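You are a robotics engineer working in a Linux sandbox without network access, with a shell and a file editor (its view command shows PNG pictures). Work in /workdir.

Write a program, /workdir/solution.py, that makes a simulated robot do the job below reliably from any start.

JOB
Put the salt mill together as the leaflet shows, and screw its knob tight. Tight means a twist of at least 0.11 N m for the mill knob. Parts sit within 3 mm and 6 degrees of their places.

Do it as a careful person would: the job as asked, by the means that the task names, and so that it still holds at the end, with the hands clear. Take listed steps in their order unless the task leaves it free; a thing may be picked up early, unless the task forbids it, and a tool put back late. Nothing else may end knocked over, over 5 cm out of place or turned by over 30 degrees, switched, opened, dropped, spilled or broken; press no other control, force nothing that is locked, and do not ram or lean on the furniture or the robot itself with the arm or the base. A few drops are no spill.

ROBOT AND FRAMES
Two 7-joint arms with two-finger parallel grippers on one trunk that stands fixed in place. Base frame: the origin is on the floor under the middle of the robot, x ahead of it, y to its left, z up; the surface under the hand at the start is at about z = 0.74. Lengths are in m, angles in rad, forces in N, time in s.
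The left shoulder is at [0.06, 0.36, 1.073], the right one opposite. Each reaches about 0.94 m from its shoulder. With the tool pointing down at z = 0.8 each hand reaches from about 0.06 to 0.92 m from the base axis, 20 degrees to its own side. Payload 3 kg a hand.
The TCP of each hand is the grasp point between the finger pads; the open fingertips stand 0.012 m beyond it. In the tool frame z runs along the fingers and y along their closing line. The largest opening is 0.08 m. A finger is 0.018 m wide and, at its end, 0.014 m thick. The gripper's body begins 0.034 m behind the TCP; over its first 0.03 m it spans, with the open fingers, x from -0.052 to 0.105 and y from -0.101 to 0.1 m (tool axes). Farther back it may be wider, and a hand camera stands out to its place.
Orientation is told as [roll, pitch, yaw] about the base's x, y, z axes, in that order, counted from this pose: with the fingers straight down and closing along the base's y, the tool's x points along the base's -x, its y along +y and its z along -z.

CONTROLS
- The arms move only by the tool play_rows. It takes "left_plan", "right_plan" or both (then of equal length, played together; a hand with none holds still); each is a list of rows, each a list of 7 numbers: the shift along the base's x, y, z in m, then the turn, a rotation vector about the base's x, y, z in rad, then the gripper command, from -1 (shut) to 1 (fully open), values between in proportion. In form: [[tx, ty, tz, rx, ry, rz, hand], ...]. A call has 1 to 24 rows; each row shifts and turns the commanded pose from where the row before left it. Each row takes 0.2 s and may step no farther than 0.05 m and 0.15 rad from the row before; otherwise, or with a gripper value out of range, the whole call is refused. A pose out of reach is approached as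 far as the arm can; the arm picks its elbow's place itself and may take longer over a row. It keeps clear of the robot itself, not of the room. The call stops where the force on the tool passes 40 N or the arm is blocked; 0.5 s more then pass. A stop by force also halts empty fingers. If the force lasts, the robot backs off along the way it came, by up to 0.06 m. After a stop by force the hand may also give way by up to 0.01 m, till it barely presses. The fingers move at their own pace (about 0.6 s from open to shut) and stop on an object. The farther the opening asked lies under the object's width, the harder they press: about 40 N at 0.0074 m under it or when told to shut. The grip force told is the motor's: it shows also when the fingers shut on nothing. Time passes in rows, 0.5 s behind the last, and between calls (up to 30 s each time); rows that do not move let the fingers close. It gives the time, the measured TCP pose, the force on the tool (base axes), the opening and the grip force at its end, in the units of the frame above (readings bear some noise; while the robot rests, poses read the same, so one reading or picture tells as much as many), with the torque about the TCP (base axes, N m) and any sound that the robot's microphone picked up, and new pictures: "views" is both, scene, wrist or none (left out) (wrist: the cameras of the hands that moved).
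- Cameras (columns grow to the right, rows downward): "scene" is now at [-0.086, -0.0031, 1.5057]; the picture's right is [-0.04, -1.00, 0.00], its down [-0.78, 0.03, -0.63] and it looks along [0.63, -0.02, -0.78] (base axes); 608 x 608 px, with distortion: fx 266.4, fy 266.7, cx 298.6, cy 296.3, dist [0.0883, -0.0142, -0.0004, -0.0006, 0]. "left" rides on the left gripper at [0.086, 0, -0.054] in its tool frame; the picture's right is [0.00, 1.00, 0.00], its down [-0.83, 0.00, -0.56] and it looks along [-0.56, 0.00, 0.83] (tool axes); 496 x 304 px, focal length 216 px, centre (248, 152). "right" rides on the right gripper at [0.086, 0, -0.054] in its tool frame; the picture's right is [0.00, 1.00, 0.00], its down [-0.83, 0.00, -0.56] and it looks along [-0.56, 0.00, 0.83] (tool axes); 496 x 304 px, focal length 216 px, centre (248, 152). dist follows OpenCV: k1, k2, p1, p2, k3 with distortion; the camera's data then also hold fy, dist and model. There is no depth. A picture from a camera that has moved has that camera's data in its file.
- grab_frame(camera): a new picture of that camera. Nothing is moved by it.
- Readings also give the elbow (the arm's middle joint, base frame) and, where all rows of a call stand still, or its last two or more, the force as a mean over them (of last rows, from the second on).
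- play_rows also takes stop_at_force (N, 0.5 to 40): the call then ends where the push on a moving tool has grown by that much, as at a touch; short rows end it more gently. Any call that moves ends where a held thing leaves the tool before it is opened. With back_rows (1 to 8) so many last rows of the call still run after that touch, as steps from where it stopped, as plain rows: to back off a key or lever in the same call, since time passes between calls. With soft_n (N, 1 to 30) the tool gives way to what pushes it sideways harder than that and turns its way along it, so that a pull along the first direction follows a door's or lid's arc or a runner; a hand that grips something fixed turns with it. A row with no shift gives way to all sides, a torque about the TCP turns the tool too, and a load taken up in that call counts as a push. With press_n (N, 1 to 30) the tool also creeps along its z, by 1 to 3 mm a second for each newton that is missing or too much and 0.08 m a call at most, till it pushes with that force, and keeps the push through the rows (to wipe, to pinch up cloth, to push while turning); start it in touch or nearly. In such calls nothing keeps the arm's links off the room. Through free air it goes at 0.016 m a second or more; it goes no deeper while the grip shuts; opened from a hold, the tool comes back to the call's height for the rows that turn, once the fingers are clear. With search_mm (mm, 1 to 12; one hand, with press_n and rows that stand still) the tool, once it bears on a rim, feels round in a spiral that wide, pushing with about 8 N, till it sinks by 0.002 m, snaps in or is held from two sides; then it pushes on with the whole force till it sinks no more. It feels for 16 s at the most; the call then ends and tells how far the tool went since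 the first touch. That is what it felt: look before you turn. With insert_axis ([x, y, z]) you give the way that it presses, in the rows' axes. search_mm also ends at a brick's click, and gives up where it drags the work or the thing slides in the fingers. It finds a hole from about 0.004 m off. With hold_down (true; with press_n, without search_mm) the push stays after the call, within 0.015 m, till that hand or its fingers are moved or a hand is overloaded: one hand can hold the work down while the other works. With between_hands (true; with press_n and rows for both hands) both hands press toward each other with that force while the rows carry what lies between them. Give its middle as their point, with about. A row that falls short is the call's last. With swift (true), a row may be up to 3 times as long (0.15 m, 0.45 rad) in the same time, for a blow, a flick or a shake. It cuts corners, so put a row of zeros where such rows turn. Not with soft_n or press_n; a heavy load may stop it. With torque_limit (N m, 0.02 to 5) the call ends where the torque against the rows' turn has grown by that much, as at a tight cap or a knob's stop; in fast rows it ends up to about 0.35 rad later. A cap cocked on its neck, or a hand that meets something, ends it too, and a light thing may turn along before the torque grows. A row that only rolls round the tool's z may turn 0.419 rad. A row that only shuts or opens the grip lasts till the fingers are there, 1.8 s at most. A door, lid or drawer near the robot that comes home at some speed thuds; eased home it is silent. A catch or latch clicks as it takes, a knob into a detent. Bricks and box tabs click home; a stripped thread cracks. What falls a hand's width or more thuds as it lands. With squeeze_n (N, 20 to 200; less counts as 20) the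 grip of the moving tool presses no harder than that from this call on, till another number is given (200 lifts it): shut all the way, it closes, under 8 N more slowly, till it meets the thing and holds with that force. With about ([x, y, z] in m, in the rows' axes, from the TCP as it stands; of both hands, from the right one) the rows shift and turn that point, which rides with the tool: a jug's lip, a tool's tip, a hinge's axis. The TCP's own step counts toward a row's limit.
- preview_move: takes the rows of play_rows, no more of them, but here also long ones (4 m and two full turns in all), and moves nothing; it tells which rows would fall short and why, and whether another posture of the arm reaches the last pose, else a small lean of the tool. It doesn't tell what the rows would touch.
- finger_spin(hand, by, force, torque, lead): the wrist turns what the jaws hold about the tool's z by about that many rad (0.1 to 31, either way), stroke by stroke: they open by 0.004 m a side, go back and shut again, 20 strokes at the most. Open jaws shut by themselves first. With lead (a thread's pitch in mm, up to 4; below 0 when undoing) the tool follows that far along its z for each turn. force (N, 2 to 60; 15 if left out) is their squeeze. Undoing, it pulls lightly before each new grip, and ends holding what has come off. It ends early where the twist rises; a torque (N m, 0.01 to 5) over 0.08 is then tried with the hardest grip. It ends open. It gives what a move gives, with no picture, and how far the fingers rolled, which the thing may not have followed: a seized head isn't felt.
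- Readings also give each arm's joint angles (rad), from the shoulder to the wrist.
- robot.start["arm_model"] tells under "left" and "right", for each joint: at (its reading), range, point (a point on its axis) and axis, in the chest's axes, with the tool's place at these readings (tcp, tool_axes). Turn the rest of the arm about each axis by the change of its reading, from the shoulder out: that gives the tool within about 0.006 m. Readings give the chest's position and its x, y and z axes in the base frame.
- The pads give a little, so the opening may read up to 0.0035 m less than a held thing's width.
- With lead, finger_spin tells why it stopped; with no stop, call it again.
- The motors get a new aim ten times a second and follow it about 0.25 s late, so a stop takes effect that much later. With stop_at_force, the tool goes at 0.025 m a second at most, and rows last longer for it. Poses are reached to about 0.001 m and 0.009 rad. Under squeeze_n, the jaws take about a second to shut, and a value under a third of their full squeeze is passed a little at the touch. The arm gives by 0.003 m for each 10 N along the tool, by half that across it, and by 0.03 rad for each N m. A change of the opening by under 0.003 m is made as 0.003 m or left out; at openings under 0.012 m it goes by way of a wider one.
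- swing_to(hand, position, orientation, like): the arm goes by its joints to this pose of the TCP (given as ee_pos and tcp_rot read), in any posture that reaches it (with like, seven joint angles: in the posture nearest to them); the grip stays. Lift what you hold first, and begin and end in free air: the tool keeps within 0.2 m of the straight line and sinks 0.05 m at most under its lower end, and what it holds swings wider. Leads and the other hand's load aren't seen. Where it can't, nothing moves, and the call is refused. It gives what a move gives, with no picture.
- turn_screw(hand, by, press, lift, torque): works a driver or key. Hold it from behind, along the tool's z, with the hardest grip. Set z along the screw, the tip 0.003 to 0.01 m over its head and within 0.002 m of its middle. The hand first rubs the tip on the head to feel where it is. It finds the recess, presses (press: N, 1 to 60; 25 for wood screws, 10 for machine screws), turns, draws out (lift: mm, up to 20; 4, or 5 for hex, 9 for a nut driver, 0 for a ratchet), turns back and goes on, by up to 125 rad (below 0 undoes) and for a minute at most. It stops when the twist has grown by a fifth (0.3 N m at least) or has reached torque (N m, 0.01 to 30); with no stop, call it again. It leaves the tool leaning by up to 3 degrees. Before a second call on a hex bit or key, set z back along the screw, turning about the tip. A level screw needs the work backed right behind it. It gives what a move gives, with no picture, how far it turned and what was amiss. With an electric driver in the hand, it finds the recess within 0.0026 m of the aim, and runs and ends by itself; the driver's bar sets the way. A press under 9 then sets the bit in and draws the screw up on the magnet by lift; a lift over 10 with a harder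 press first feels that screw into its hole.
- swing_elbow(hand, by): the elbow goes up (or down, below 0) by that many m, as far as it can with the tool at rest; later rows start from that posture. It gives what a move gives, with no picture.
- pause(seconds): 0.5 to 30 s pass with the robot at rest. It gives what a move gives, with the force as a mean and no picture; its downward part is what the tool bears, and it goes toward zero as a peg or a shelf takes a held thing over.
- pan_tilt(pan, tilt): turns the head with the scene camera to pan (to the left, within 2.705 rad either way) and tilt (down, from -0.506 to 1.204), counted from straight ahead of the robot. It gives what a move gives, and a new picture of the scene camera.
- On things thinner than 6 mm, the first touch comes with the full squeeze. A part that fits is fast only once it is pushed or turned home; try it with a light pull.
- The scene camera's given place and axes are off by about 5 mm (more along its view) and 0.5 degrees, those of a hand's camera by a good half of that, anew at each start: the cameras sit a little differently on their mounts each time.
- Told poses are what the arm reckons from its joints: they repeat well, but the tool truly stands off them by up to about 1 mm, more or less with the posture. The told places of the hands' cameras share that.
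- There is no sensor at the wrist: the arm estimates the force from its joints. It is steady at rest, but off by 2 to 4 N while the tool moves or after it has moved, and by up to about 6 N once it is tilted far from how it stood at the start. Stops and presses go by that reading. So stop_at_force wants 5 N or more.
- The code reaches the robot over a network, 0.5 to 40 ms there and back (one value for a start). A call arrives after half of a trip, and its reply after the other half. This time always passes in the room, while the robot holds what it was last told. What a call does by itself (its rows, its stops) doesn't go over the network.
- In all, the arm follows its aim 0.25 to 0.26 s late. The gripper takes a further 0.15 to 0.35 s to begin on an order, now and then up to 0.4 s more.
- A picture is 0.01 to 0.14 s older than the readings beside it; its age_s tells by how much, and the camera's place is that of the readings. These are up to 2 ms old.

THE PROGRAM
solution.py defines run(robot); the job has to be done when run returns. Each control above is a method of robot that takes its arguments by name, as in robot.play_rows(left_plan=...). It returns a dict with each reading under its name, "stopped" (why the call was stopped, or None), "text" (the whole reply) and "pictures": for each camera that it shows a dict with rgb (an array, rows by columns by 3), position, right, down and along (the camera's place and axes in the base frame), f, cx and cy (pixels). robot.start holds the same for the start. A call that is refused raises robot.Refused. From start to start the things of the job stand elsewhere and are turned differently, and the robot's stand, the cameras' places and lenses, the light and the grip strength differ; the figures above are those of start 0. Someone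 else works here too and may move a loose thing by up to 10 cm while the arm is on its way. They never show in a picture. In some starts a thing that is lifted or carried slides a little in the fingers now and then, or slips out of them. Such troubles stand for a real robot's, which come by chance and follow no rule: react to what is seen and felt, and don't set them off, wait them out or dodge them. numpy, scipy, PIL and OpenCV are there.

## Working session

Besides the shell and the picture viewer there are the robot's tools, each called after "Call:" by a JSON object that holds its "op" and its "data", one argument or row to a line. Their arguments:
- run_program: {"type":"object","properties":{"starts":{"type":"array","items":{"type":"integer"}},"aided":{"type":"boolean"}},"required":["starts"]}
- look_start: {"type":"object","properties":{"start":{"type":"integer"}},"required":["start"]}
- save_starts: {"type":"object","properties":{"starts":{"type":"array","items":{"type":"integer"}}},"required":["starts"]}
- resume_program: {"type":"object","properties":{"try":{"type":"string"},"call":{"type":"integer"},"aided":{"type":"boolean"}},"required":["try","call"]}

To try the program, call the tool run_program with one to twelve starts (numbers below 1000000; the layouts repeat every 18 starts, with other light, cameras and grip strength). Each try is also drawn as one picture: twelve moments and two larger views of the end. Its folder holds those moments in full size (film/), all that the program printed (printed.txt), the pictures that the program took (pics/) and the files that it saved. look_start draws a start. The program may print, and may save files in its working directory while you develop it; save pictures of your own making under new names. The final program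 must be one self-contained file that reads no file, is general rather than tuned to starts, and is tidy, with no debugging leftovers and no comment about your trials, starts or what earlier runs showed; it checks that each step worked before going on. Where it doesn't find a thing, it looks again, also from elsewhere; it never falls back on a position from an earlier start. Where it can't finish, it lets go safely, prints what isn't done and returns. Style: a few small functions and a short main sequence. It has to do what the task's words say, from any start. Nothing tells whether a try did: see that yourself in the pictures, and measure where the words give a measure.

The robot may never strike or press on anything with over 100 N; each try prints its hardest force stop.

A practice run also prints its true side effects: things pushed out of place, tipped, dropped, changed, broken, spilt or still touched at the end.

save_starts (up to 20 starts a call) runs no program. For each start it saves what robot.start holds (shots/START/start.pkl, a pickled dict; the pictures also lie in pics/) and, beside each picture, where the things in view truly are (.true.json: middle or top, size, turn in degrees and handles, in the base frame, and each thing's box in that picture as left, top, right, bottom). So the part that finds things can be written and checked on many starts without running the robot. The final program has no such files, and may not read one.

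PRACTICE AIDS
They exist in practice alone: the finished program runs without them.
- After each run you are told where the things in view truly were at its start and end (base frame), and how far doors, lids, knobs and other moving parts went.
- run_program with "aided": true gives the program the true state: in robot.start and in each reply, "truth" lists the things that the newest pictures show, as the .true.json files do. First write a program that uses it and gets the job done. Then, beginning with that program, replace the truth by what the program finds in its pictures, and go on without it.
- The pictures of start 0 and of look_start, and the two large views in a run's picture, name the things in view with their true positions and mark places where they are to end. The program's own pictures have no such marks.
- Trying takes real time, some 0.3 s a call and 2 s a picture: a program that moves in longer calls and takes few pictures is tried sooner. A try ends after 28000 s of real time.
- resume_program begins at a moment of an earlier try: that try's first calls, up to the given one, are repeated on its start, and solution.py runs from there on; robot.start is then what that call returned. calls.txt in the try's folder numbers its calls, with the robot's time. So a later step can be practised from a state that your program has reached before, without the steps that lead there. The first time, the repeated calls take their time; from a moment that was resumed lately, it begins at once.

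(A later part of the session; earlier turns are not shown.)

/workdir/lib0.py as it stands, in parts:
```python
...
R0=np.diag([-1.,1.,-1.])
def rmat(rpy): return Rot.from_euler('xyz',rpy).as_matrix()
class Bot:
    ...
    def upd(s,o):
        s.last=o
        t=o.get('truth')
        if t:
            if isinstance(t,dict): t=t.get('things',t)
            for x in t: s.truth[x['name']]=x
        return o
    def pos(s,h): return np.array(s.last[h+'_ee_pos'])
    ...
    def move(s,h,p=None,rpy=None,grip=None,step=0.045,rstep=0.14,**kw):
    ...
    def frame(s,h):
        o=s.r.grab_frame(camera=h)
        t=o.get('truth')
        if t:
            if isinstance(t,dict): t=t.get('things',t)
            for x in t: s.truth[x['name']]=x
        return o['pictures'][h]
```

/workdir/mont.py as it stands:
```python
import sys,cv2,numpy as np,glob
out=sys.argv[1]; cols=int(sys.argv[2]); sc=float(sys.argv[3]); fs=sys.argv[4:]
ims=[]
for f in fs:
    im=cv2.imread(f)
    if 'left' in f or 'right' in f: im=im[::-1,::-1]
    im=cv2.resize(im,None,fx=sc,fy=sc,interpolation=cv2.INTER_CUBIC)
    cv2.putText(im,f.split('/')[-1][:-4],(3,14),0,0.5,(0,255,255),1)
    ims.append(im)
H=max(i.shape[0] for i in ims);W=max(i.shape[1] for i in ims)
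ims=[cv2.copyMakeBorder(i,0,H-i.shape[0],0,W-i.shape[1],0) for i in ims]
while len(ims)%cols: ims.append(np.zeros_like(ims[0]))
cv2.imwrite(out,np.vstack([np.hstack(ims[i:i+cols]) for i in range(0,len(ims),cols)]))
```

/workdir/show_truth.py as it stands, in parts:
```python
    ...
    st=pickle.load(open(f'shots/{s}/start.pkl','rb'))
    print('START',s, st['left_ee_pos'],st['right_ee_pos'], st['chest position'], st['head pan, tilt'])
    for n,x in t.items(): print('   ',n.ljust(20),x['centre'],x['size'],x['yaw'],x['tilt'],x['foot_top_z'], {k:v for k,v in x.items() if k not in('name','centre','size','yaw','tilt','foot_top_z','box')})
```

View /workdir/v/a.png

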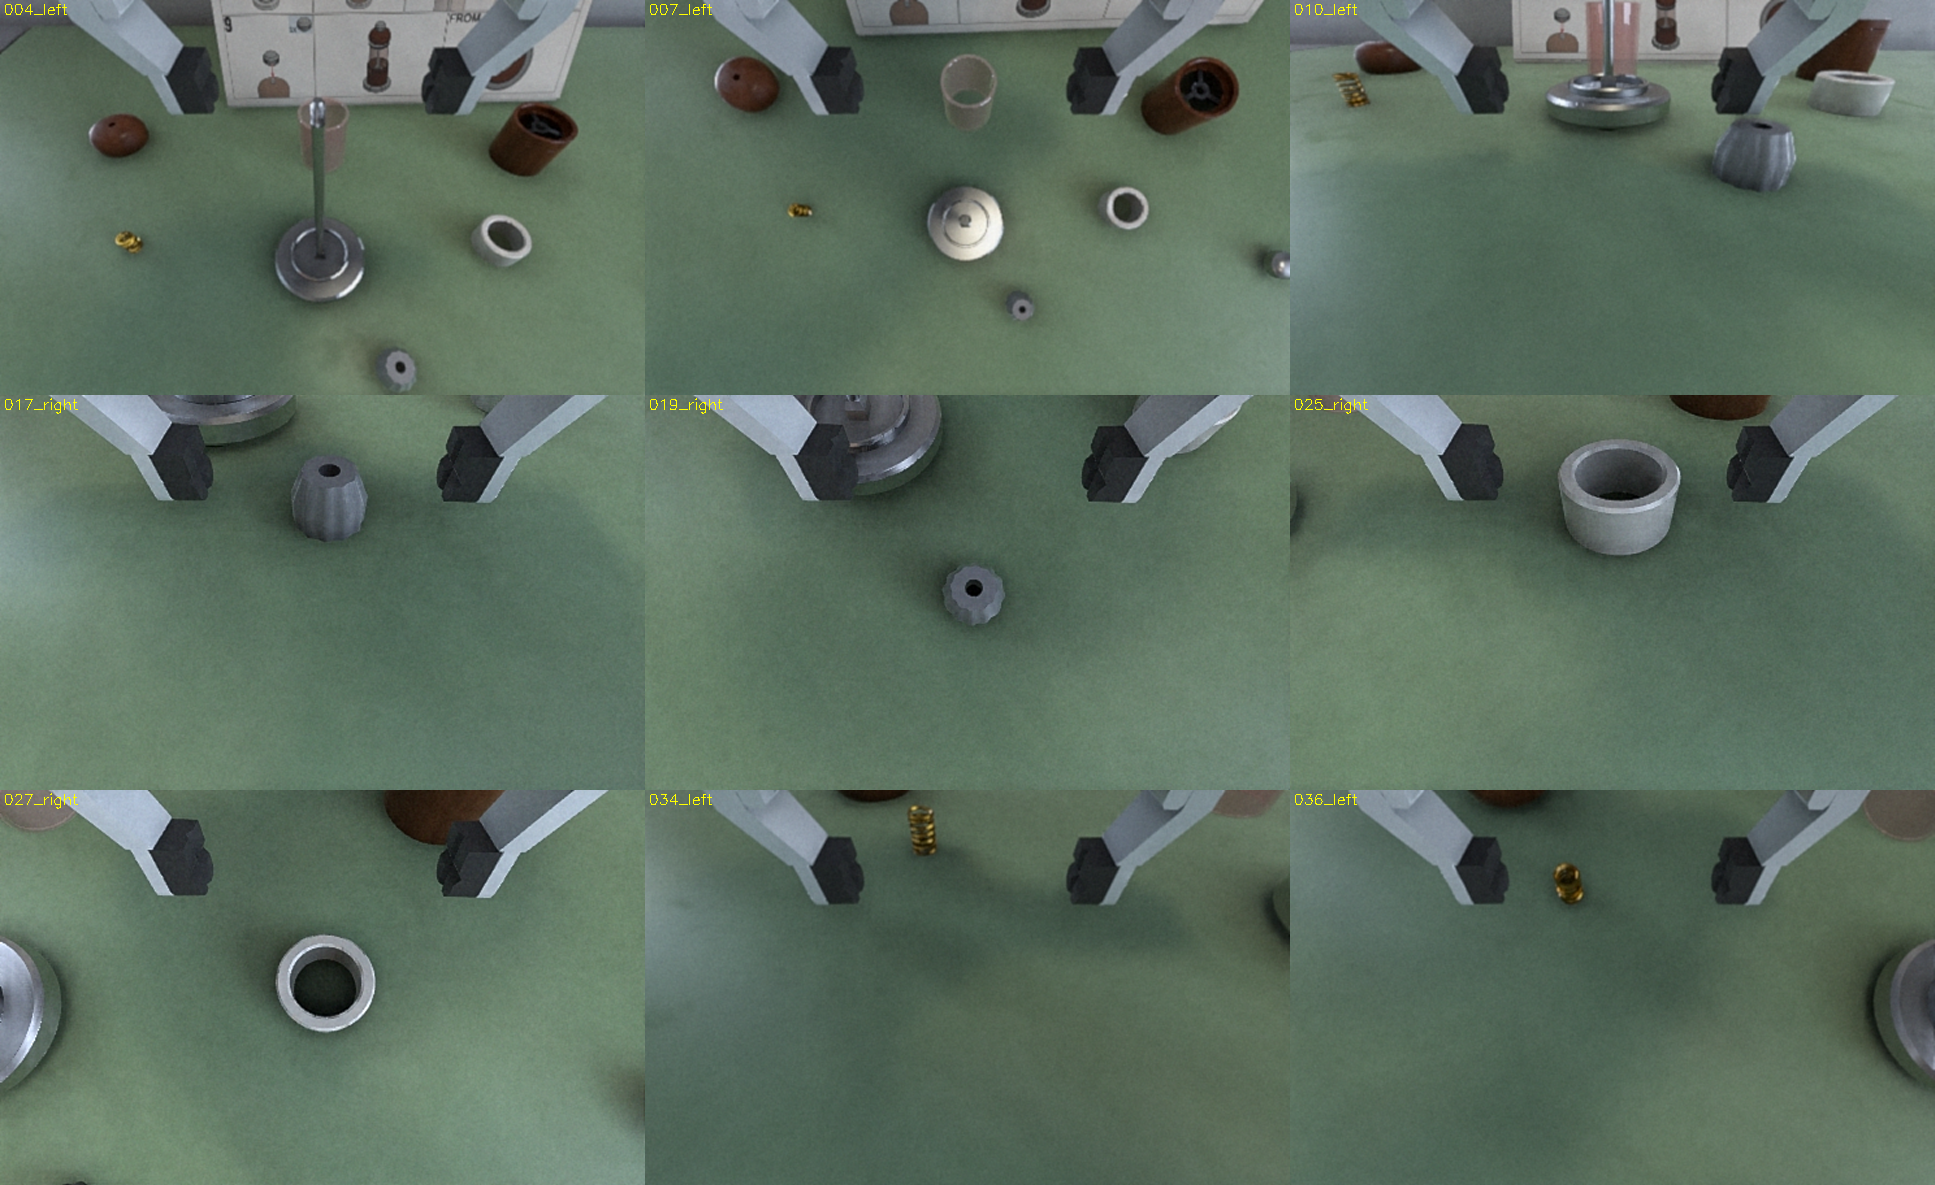

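View /workdir/v/b.png

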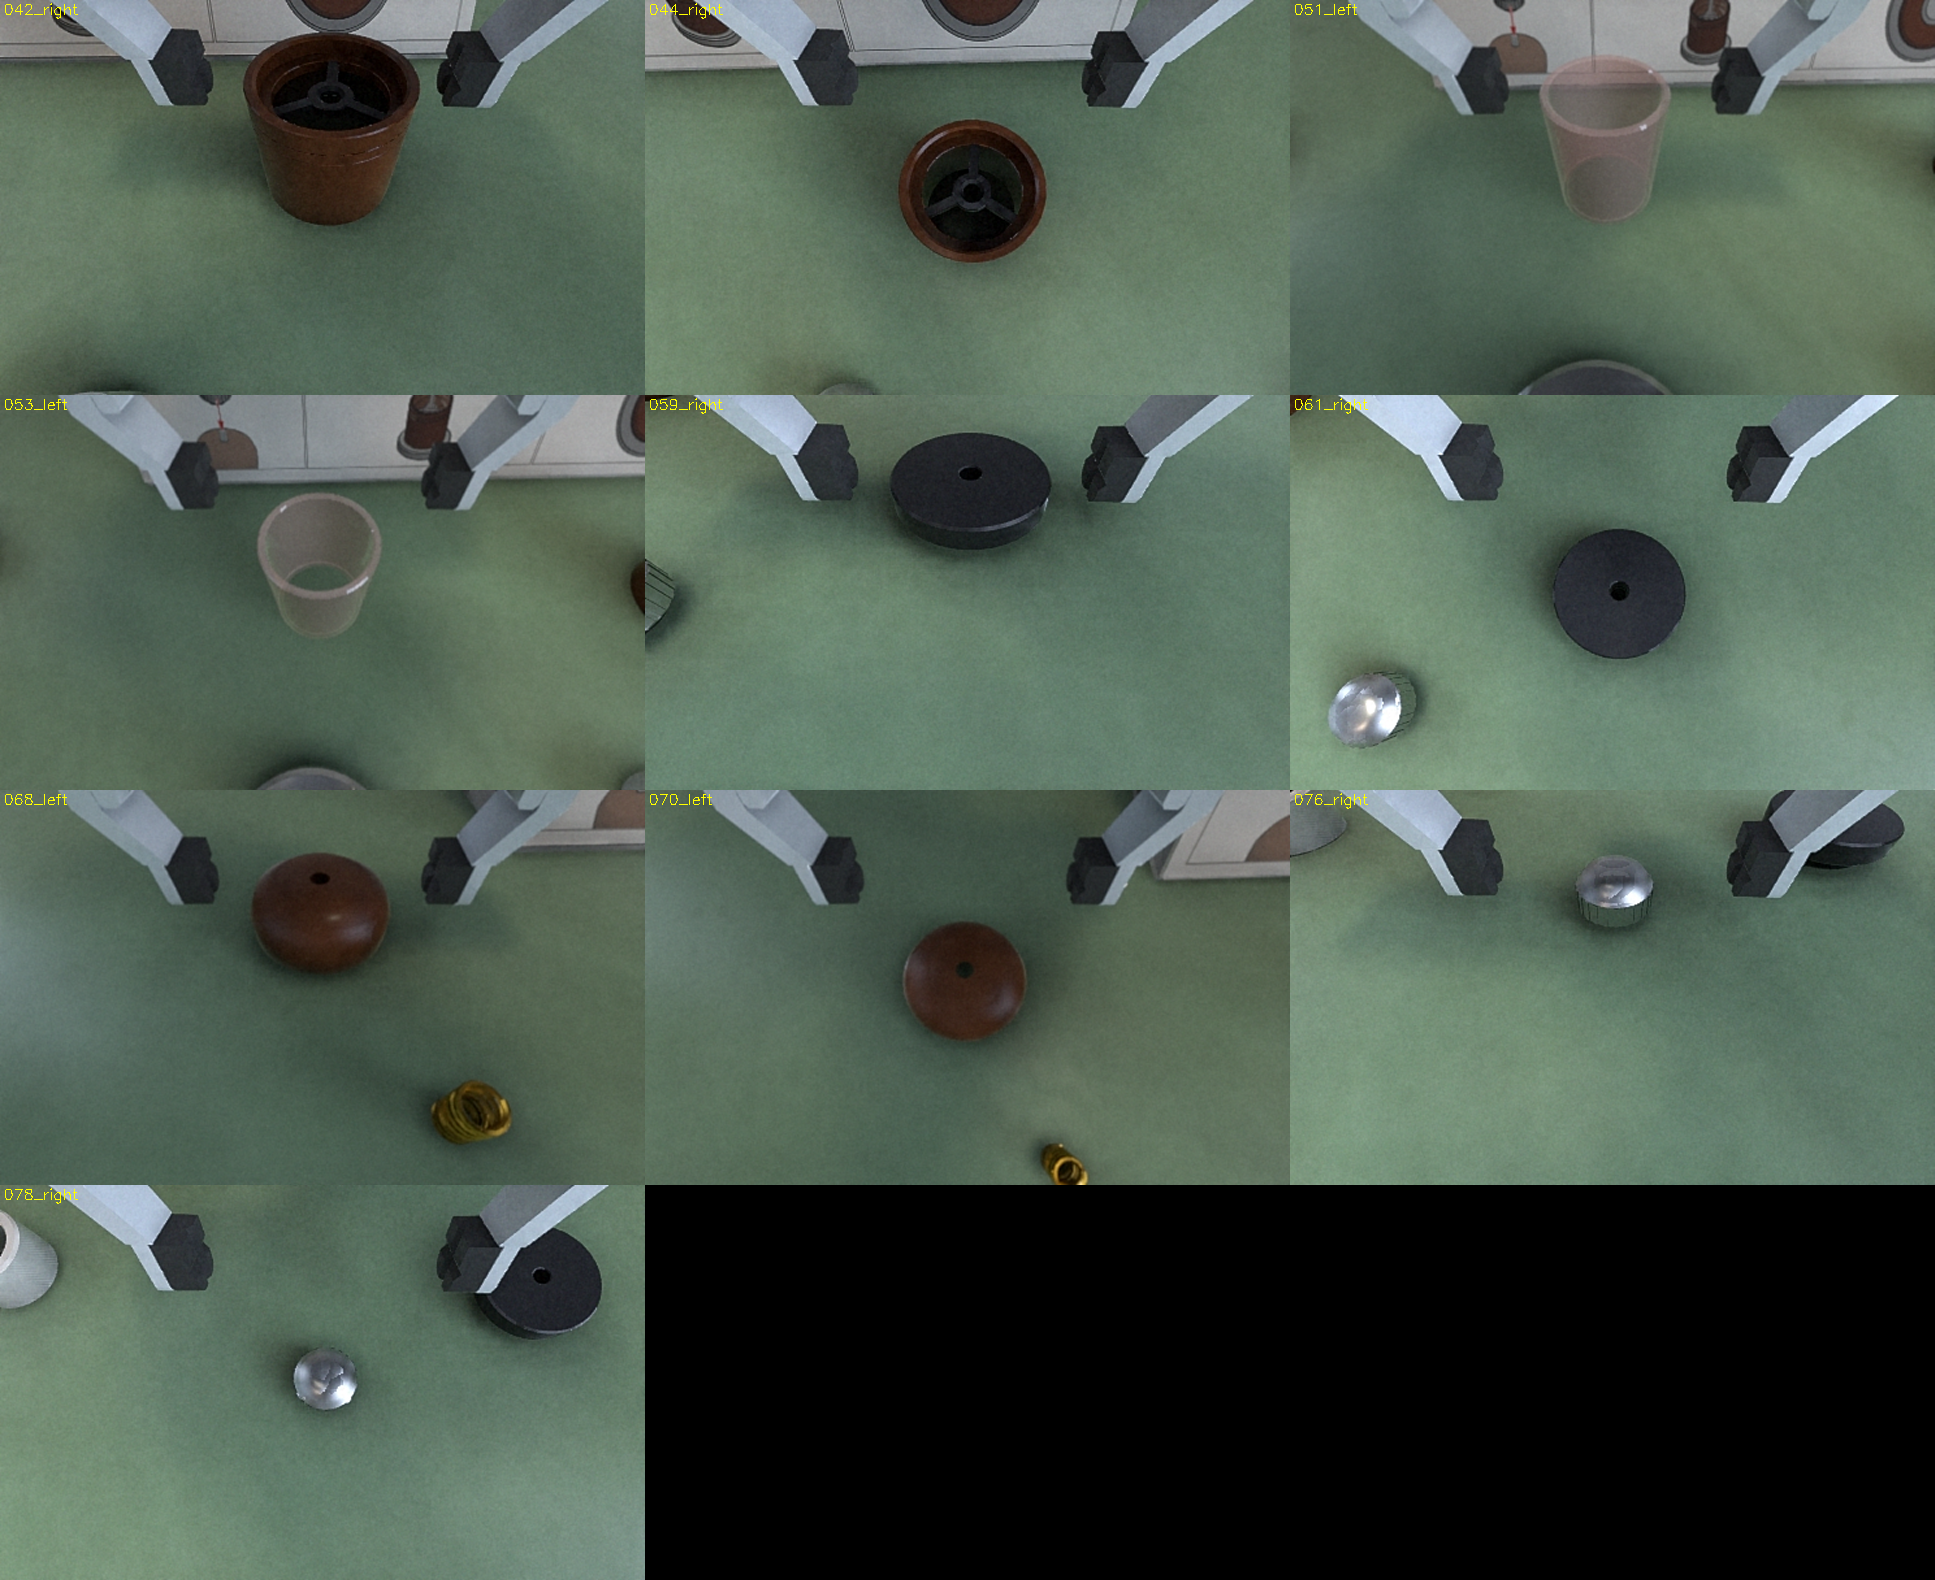

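View /workdir/runs/003_start10/film.png

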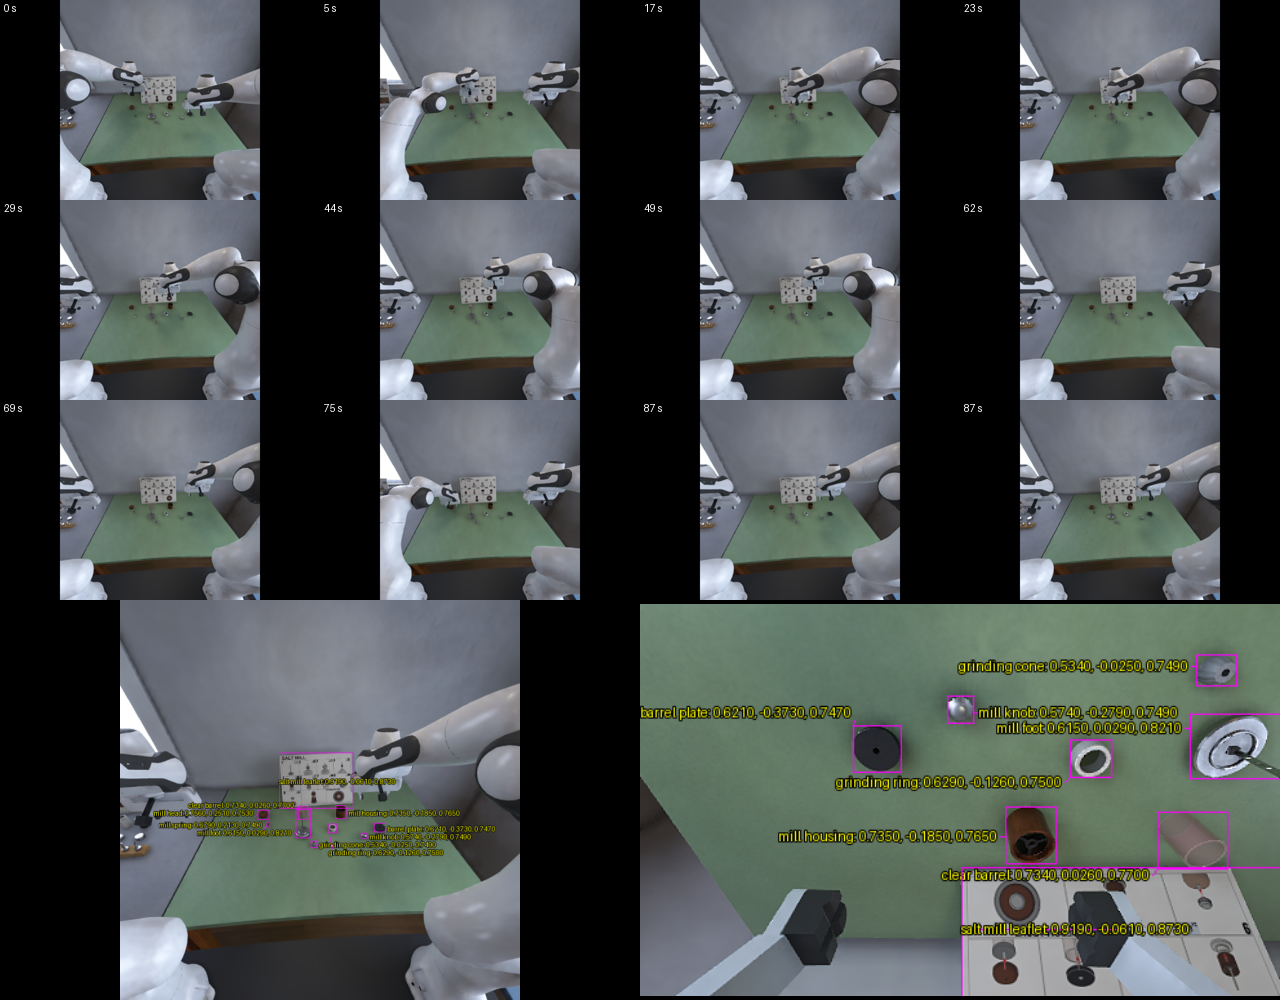

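```bash
cd /workdir; cat >> lib0.py <<'E'
CAM=np.array([0.086,0,-0.054])
def look_pose(target,az,pitch,dist,off=0.0):
    """TCP pose so that the camera sees target `off` rad below (away from fingers) its axis"""
    R=rmat([0,pitch,az])@R0
    a=math.atan2(0.5628,0.8266)-off
    d=np.array([-math.sin(a),0,math.cos(a)])
    return np.array(target)-R@(CAM+dist*d),[0,pitch,az]
E
cat > main0.py <<'E'
def run(robot):
    b=Bot(robot)
    T=b.truth
    b.move('left',[0.5,0.35,1.05],[0,0,0])
    P=np.array([0.5,-0.05,1.05])
    b.move('left',*look_pose(P+[0,0,0.03],-1.57,-1.0,0.3))
    b.move('right',P,[0,0,0]); b.frame('left')
    b.move('right',P,[0,0,1.57]); b.frame('left')
    b.move('right',P+[0,-0.1,0],[0,0,0])
    for n in ['grinding cone','grinding ring','mill housing','barrel plate','mill knob','mill head','mill spring','clear barrel']:
        c=np.array(T[n]['centre']); top=T[n]['foot_top_z'][1]
        b.move('left',*look_pose([0.45,0.3,1.1],-1.57,-1.2,0.15))
        h='right'
        b.move(h,[c[0],c[1],1.0],[0,0,0])
        b.move(h,[c[0],c[1],0.94],[0,0,0]); b.frame(h)
        c=np.array(T[n]['centre'])
        z=max(0.754,top-0.012)
        b.move(h,[c[0],c[1],0.94],[0,0,0])
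        b.move(h,[c[0],c[1],z],[0,0,0]); 
        o=b.move(h,grip=-1,squeeze_n=30); o=b.upd(robot.pause(seconds=0.5))
        print(n,o['right_width'],o['right_gripper_force'],o['right_ee_pos'],T[n])
        b.frame(h)
        b.move(h,[c[0],c[1],1.0],[0,0,0])
        o=b.upd(robot.pause(seconds=1)); print('  force',o['right_ft_force'])
        b.move(h,P,[0,0,0])
        b.move('left',*look_pose(P,-1.57,-0.95,0.125,0.15)); b.frame('left')
        b.move('left',*look_pose(P,-1.57,-0.95,0.2,0.15))
        b.move(h,P,[0,-1.2,1.4])
        b.move('left',*look_pose(P,-1.57,-1.2,0.135,0.3)); b.frame('left')
        b.move('left',*look_pose([0.45,0.3,1.1],-1.57,-1.2,0.15))
        b.move(h,P,[0,0,0])
        b.move(h,[c[0],c[1],1.0],[0,0,0])
        b.move(h,[c[0],c[1],z+0.0005],[0,0,0])
        b.move(h,grip=1)
        b.move(h,[c[0],c[1],1.0],[0,0,0])
        if n=='mill knob': break
E
cat lib0.py main0.py > solution.py
```

```text
(no output)
```

Call:
{"op": "run_program", "data": {
  "starts": [10],
  "aided": true
}}

```text
start 10: the program ran to its end; ended at 180 s after 127 calls; force stops 5, the hardest at 92 N; side effects: none; picture: runs/004_start10/film.png
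truly, at the start (base frame, m): mill foot middle [0.615, 0.029, 0.821], turned 0.0 degrees; grinding cone middle [0.535, -0.024, 0.749], turned 56.0 degrees; grinding ring middle [0.629, -0.126, 0.75], turned -52.0 degrees; mill spring middle [0.627, 0.192, 0.749], turned -73.0 degrees; mill housing middle [0.735, -0.185, 0.765], turned -4.0 degrees; clear barrel middle [0.734, 0.026, 0.77], turned 68.0 degrees; barrel plate middle [0.621, -0.373, 0.747], turned 104.0 degrees; mill head middle [0.756, 0.251, 0.753], turned 105.0 degrees; mill knob middle [0.574, -0.279, 0.749], turned -118.0 degrees; salt mill leaflet middle [0.919, -0.061, 0.873], turned -88.0 degrees
truly, at the end (base frame, m): mill foot middle [0.615, 0.029, 0.821], turned 0.0 degrees; grinding cone middle [0.535, -0.024, 0.749], turned 57.0 degrees; grinding ring middle [0.629, -0.125, 0.75], turned -53.0 degrees; mill spring middle [0.627, 0.192, 0.749], turned -73.0 degrees; mill housing middle [0.734, -0.185, 0.765], turned -5.0 degrees; clear barrel middle [0.734, 0.026, 0.77], turned 68.0 degrees; barrel plate middle [0.622, -0.373, 0.747], turned 107.0 degrees; mill head middle [0.756, 0.251, 0.753], turned 105.0 degrees; mill knob middle [0.575, -0.279, 0.749], turned -113.0 degrees; salt mill leaflet middle [0.919, -0.061, 0.873], turned -88.0 degrees
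grinding cone 0.0253 28.1 [0.5348, -0.0238, 0.7543] {'name': 'grinding cone', 'centre': [0.535, -0.023, 0.75], 'size': [0.026, 0.026, 0.019], 'yaw': 56.0, 'tilt': 0, 'foot_top_z': [0.74, 0.759]}
  force [-0.4, -0.8, -0.9]
STOP stopped in row 9 (left hand): the force on the tool passed its limit at 58 N (the readings are from after the stop) (hand on the other arm); the commanded pose is now the measured one
grinding ring 0.039 28.8 [0.6288, -0.1247, 0.7537] {'name': 'grinding ring', 'centre': [0.629, -0.124, 0.75], 'size': [0.04, 0.04, 0.02], 'yaw': -53.0, 'tilt': 0, 'foot_top_z': [0.74, 0.76]}
  force [0.1, -0.5, -0.6]
STOP stopped in row 9 (right hand): the force on the tool passed its limit at 42 N (the readings are from after the stop) (hand on the other arm); the commanded pose is now the measured one
mill housing 0.0568 29.3 [0.7349, -0.1848, 0.7785] {'name': 'mill housing', 'centre': [0.735, -0.184, 0.765], 'size': [0.057, 0.057, 0.05], 'yaw': -4.0, 'tilt': 0, 'foot_top_z': [0.74, 0.79]}
  force [0.0, -2.7, 0.8]
STOP stopped in row 9 (left hand): the force on the tool passed its limit at 92 N (the readings are from after the stop) (hand on the other arm); the commanded pose is now the measured one
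barrel plate 0.0504 28.8 [0.6209, -0.3726, 0.7538] {'name': 'barrel plate', 'centre': [0.62, -0.372, 0.748], 'size': [0.053, 0.053, 0.015], 'yaw': 106.0, 'tilt': 0, 'foot_top_z': [0.74, 0.755]}
  force [-1.2, -0.3, -0.4]
STOP stopped in row 9 (right hand): the force on the tool passed its limit at 52 N (the readings are from after the stop) (hand on the other arm); the commanded pose is now the measured one
mill knob 0.0236 28.8 [0.5733, -0.2791, 0.7553] {'name': 'mill knob', 'centre': [0.574, -0.278, 0.749], 'size': [0.026, 0.026, 0.018], 'yaw': -110.0, 'tilt': 0, 'foot_top_z': [0.74, 0.759]}
  force [0.6, -0.2, -0.2]
STOP stopped in row 9 (right hand): the force on the tool passed its limit at 53 N (the readings are from after the stop) (hand on the other arm); the commanded pose is now the measured one
```

```bash
cd /workdir; ls runs/004_start10/pics/*left.png | tr '\n' ' '; python3 mont.py v/a.png 3 1.3 $(ls runs/004_start10/pics/*left.png | tail -12)
```

```text
runs/004_start10/pics/000_left.png runs/004_start10/pics/005_left.png runs/004_start10/pics/007_left.png runs/004_start10/pics/025_left.png runs/004_start10/pics/030_left.png runs/004_start10/pics/055_left.png runs/004_start10/pics/059_left.png runs/004_start10/pics/084_left.png runs/004_start10/pics/089_left.png runs/004_start10/pics/113_left.png runs/004_start10/pics/118_left.png runs/004_start10/pics/141_left.png runs/004_start10/pics/146_left.png 
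```

View /workdir/v/a.png

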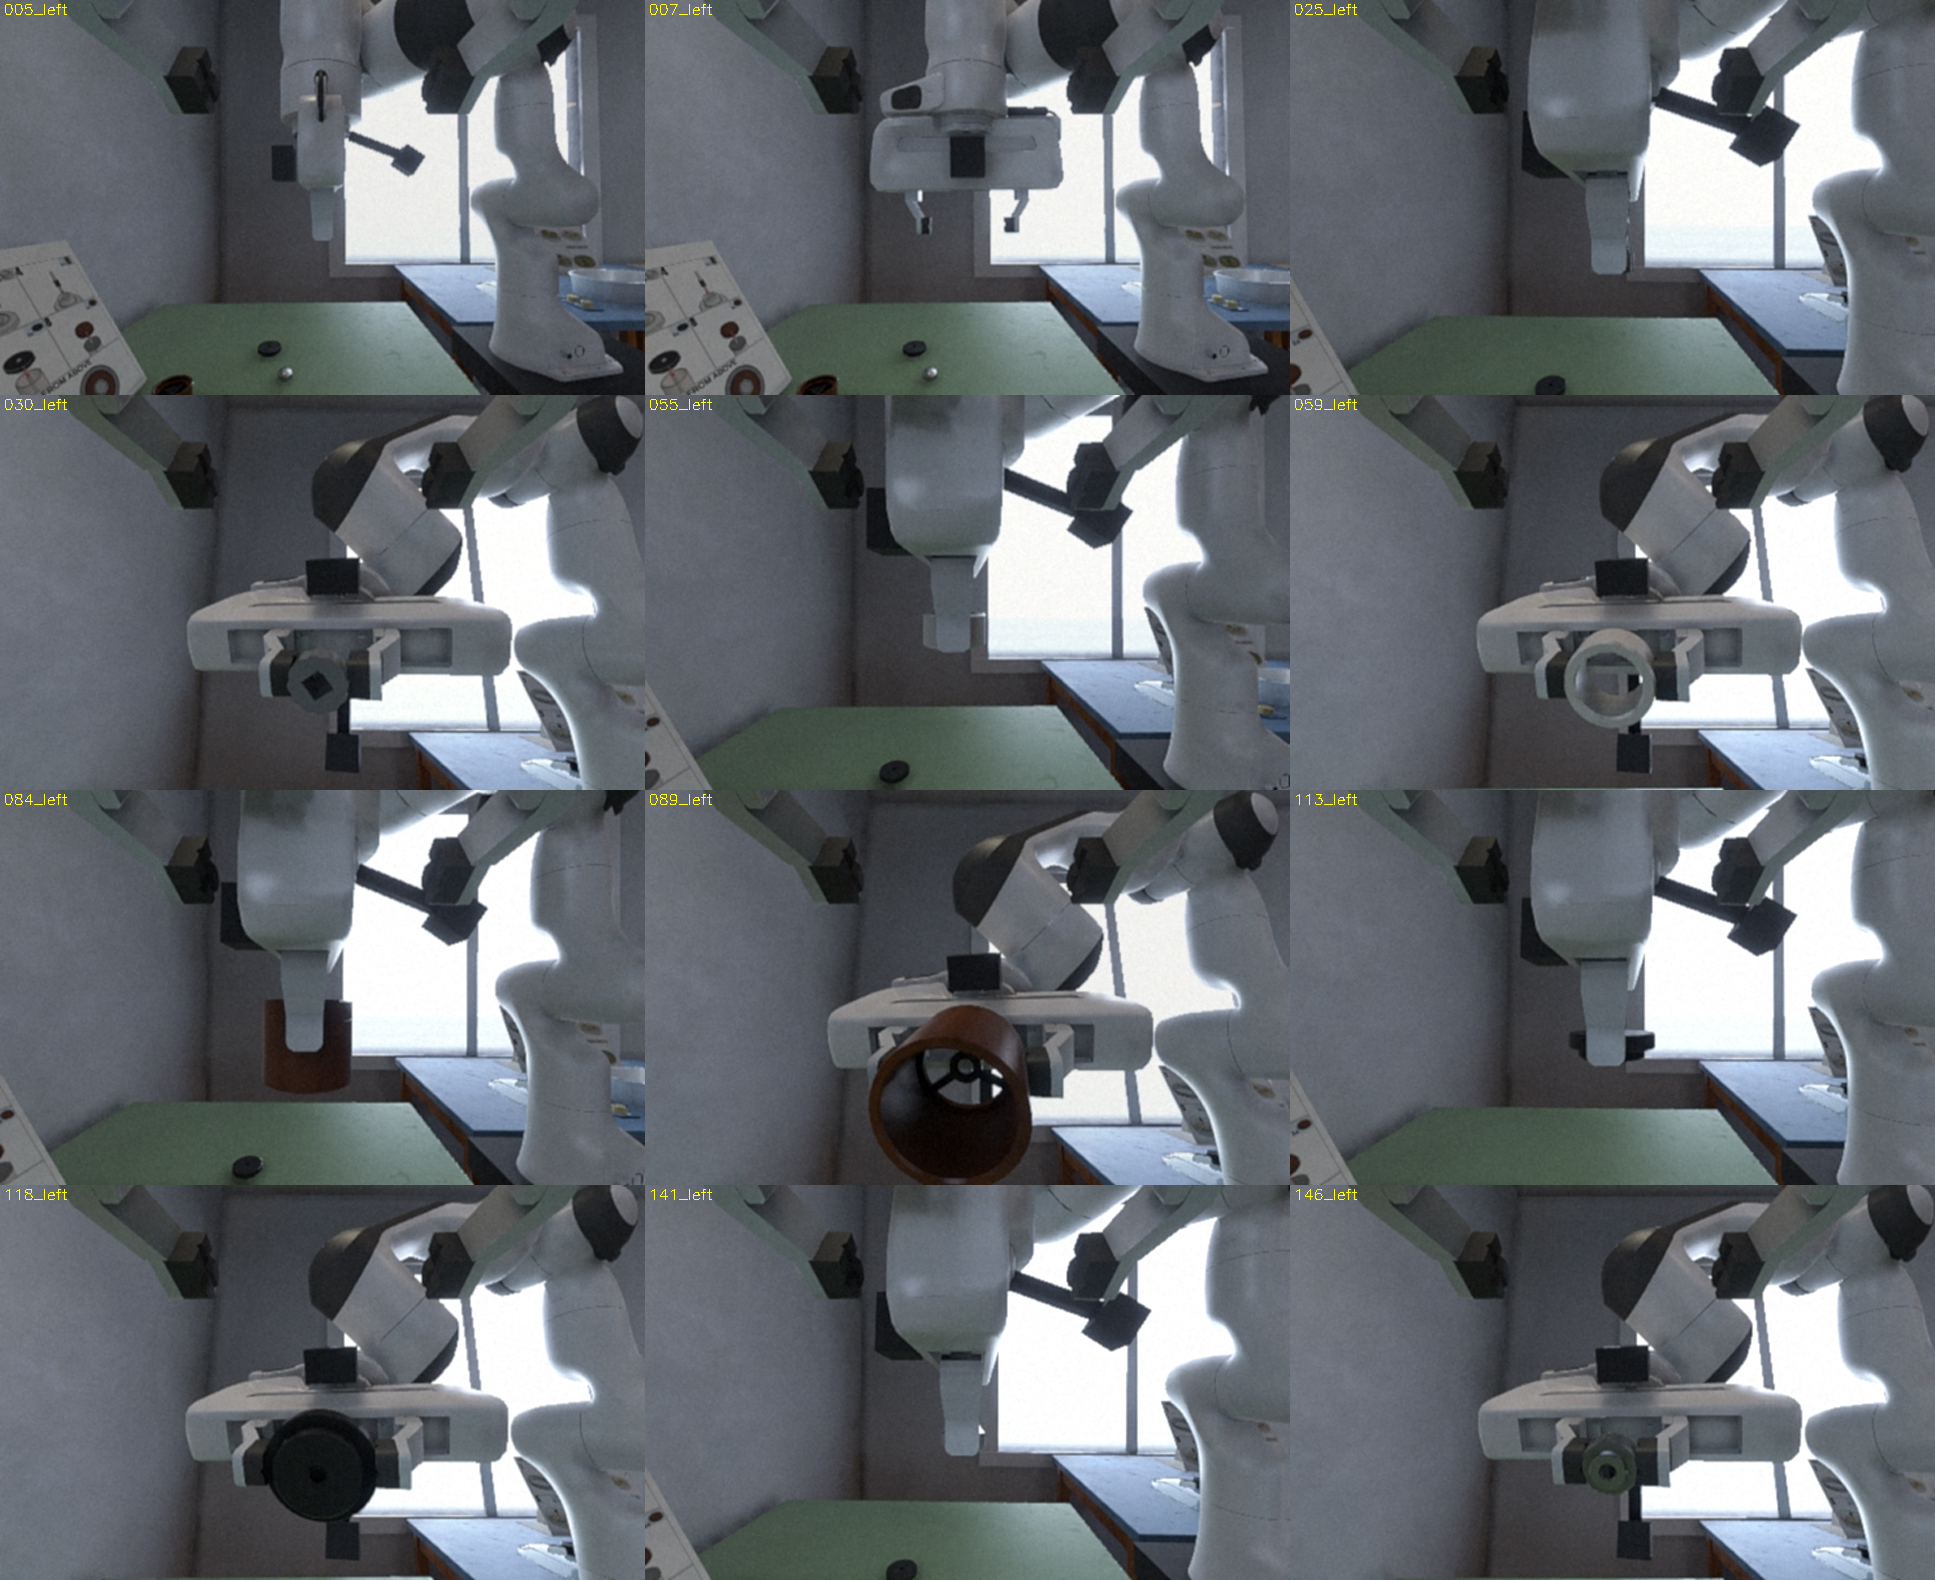

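```bash
cd /workdir; cat > rect.py <<'E'
import cv2,json,numpy as np
def load(f):
    c=json.load(open(f[:-4]+'.json')); c['rgb']=cv2.imread(f)[...,::-1].copy(); return c
def proj(c,P):
    d=P-np.array(c['position']); z=d@np.array(c['along'])
    return np.stack([c['cx']+c['f']*(d@np.array(c['right']))/z, c['cy']+c['f']*(d@np.array(c['down']))/z],-1)
def rect(c,o,u,v,ur,vr,s,gain=1.5,grid=10):
    """plane through o; u to the right, v upward; ranges in mm; s px per mm"""
    a=np.arange(ur[0],ur[1],1/s); b=np.arange(vr[1],vr[0],-1/s)
    P=np.array(o)+a[None,:,None]*1e-3*np.array(u)+b[:,None,None]*1e-3*np.array(v)
    m=proj(c,P).astype(np.float32)
    im=cv2.remap(c['rgb'],m[...,0],m[...,1],cv2.INTER_CUBIC)
    im=np.clip(255*(im/255.*gain)**0.8,0,255).astype(np.uint8)
    if grid:
      for t in range(-500,500,grid):
        if ur[0]<=t<ur[1]:
            x=int((t-ur[0])*s); im[::4,x]=(255,255,0); cv2.putText(im,str(t),(x+1,10),0,0.35,(255,0,0),1)
        if vr[0]<t<=vr[1]:
            y=int((vr[1]-t)*s); im[y,::4]=(255,255,0); cv2.putText(im,str(t),(0,y+10),0,0.35,(255,0,0),1)
    return im
def save(name,ims,cols):
    H=max(i.shape[0] for i in ims);W=max(i.shape[1] for i in ims)
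    ims=[cv2.copyMakeBorder(i,0,H-i.shape[0]+2,0,W-i.shape[1]+2,0) for i in ims]
    while len(ims)%cols: ims.append(np.zeros_like(ims[0]))
    cv2.imwrite(name,np.vstack([np.hstack(ims[i:i+cols]) for i in range(0,len(ims),cols)])[...,::-1])
E
python3 - <<'E'
from rect import *
P=[0.5,-0.05,1.05]
d='runs/004_start10/pics/'
ims=[rect(load(d+'025_left.png'),P,[-1,0,0],[0,0,1],(-80,130),(-30,140),4),
 rect(load(d+'007_left.png'),P,[-1,0,0],[0,0,1],(-130,130),(-30,200),3,grid=20),
 rect(load(d+'005_left.png'),P,[-1,0,0],[0,0,1],(-130,130),(-30,200),3,grid=20),
 rect(load('runs/003_start10/pics/010_left.png'),[0.615,0.029,0.74],[0,-1,0],[0,0,1],(-50,50),(-20,60),8)]
save('v/a.png',ims,2)
E
```

```text
(no output)
```

View /workdir/v/a.png

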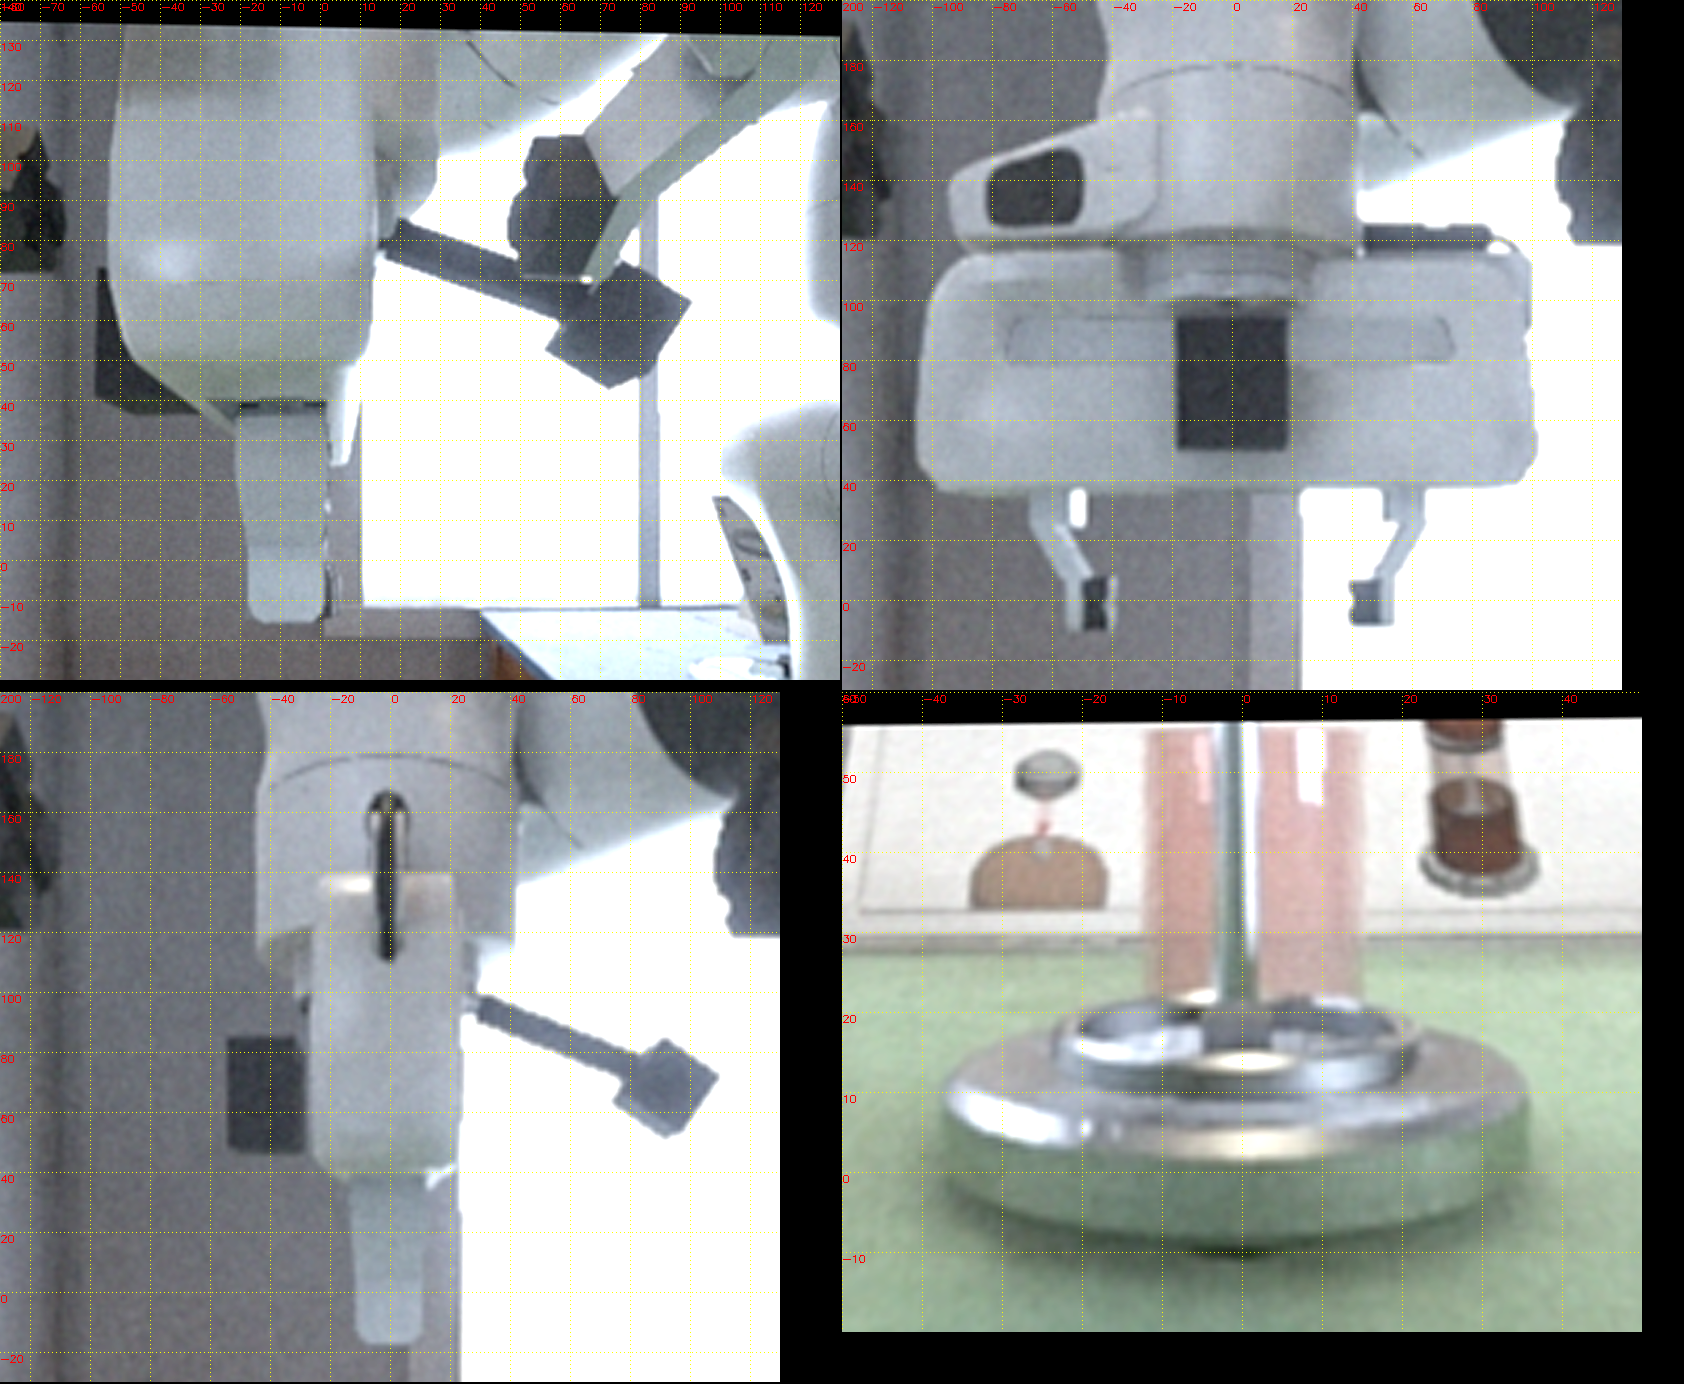

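```bash
cd /workdir; cat > main0.py <<'E'
def fine(b,h,p,rpy):
    b.move(h,p,rpy)
    for i in range(2):
        o=b.upd(b.r.pause(seconds=0.5))
        if np.linalg.norm(b.pos(h)-p)<0.0003: break
        b.move(h,p,rpy)
def run(robot):
    b=Bot(robot)
    T=b.truth
    h='right'
    F=np.array(T['mill foot']['centre'])
    b.move('left',[0.5,0.35,1.05],[0,0,0])
    for n in ['grinding cone','grinding ring','mill spring','mill housing','clear barrel','barrel plate','mill head','mill knob']:
        c=np.array(T[n]['centre']); top=T[n]['foot_top_z'][1]
        yaw=0
        if n in('mill spring','mill head'): yaw=0.6
        b.move('left',[0.45,0.5,1.1],[0,0,0])
        b.move(h,[c[0],c[1],1.0],[0,0,yaw])
        if n=='clear barrel': yaw=0
        b.move(h,[c[0],c[1],0.90],[0,0,yaw]); b.frame(h)
        c=np.array(T[n]['centre'])
        z=max(0.7535,top-0.01)
        if n=='mill head': z=0.7535
        fine(b,h,np.array([c[0],c[1],0.90]),[0,0,yaw])
        fine(b,h,np.array([c[0],c[1],z]),[0,0,yaw]); 
        o=b.move(h,grip=-1,squeeze_n=25); o=b.upd(robot.pause(seconds=0.5))
        b.frame(h)
        print(n,o['right_width'],o['right_gripper_force'],o['right_ee_pos'],T[n])
        dz=z-0.74
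        b.move(h,[c[0],c[1],0.93+dz],[0,0,yaw])
        yaw2=0
        if n=='grinding cone': yaw2=math.radians((T['mill foot']['yaw']-T[n]['yaw']+45)%90-45)
        fine(b,h,np.array([F[0],F[1],0.908+dz]),[0,0,yaw2])
        b.frame(h)
        b.move('left',*look_pose([F[0],F[1],0.83],-1.57,-0.6,0.27,0.1)); b.frame('left')
        print(' above',T[n],T['mill foot'])
        zt=0.874 if n!='mill knob' else 0.88
        o=b.move(h,[F[0],F[1],zt],[0,0,yaw2],step=0.004,stop_at_force=6)
        print(' down',o['right_ee_pos'],o['right_ft_force'],o['stopped'])
        b.frame('left'); print(' in',T[n])
        if n=='mill knob': break
        w=o['right_width']
        o=b.move(h,grip=min(1,(w+0.01)/0.04-1)); print([l for l in o['text'].split('\n') if not l.startswith(('left','right','chest','head'))])
        o=b.upd(robot.pause(seconds=0.5));print([l for l in o['text'].split('\n') if not l.startswith(('left','right','chest','head'))])
        b.move(h,[F[0],F[1],1.0],[0,0,yaw2],grip=1)
        b.frame('left'); print(' end',T[n],T['mill foot'])
E
cat lib0.py main0.py > solution.py
```

```text
(no output)
```

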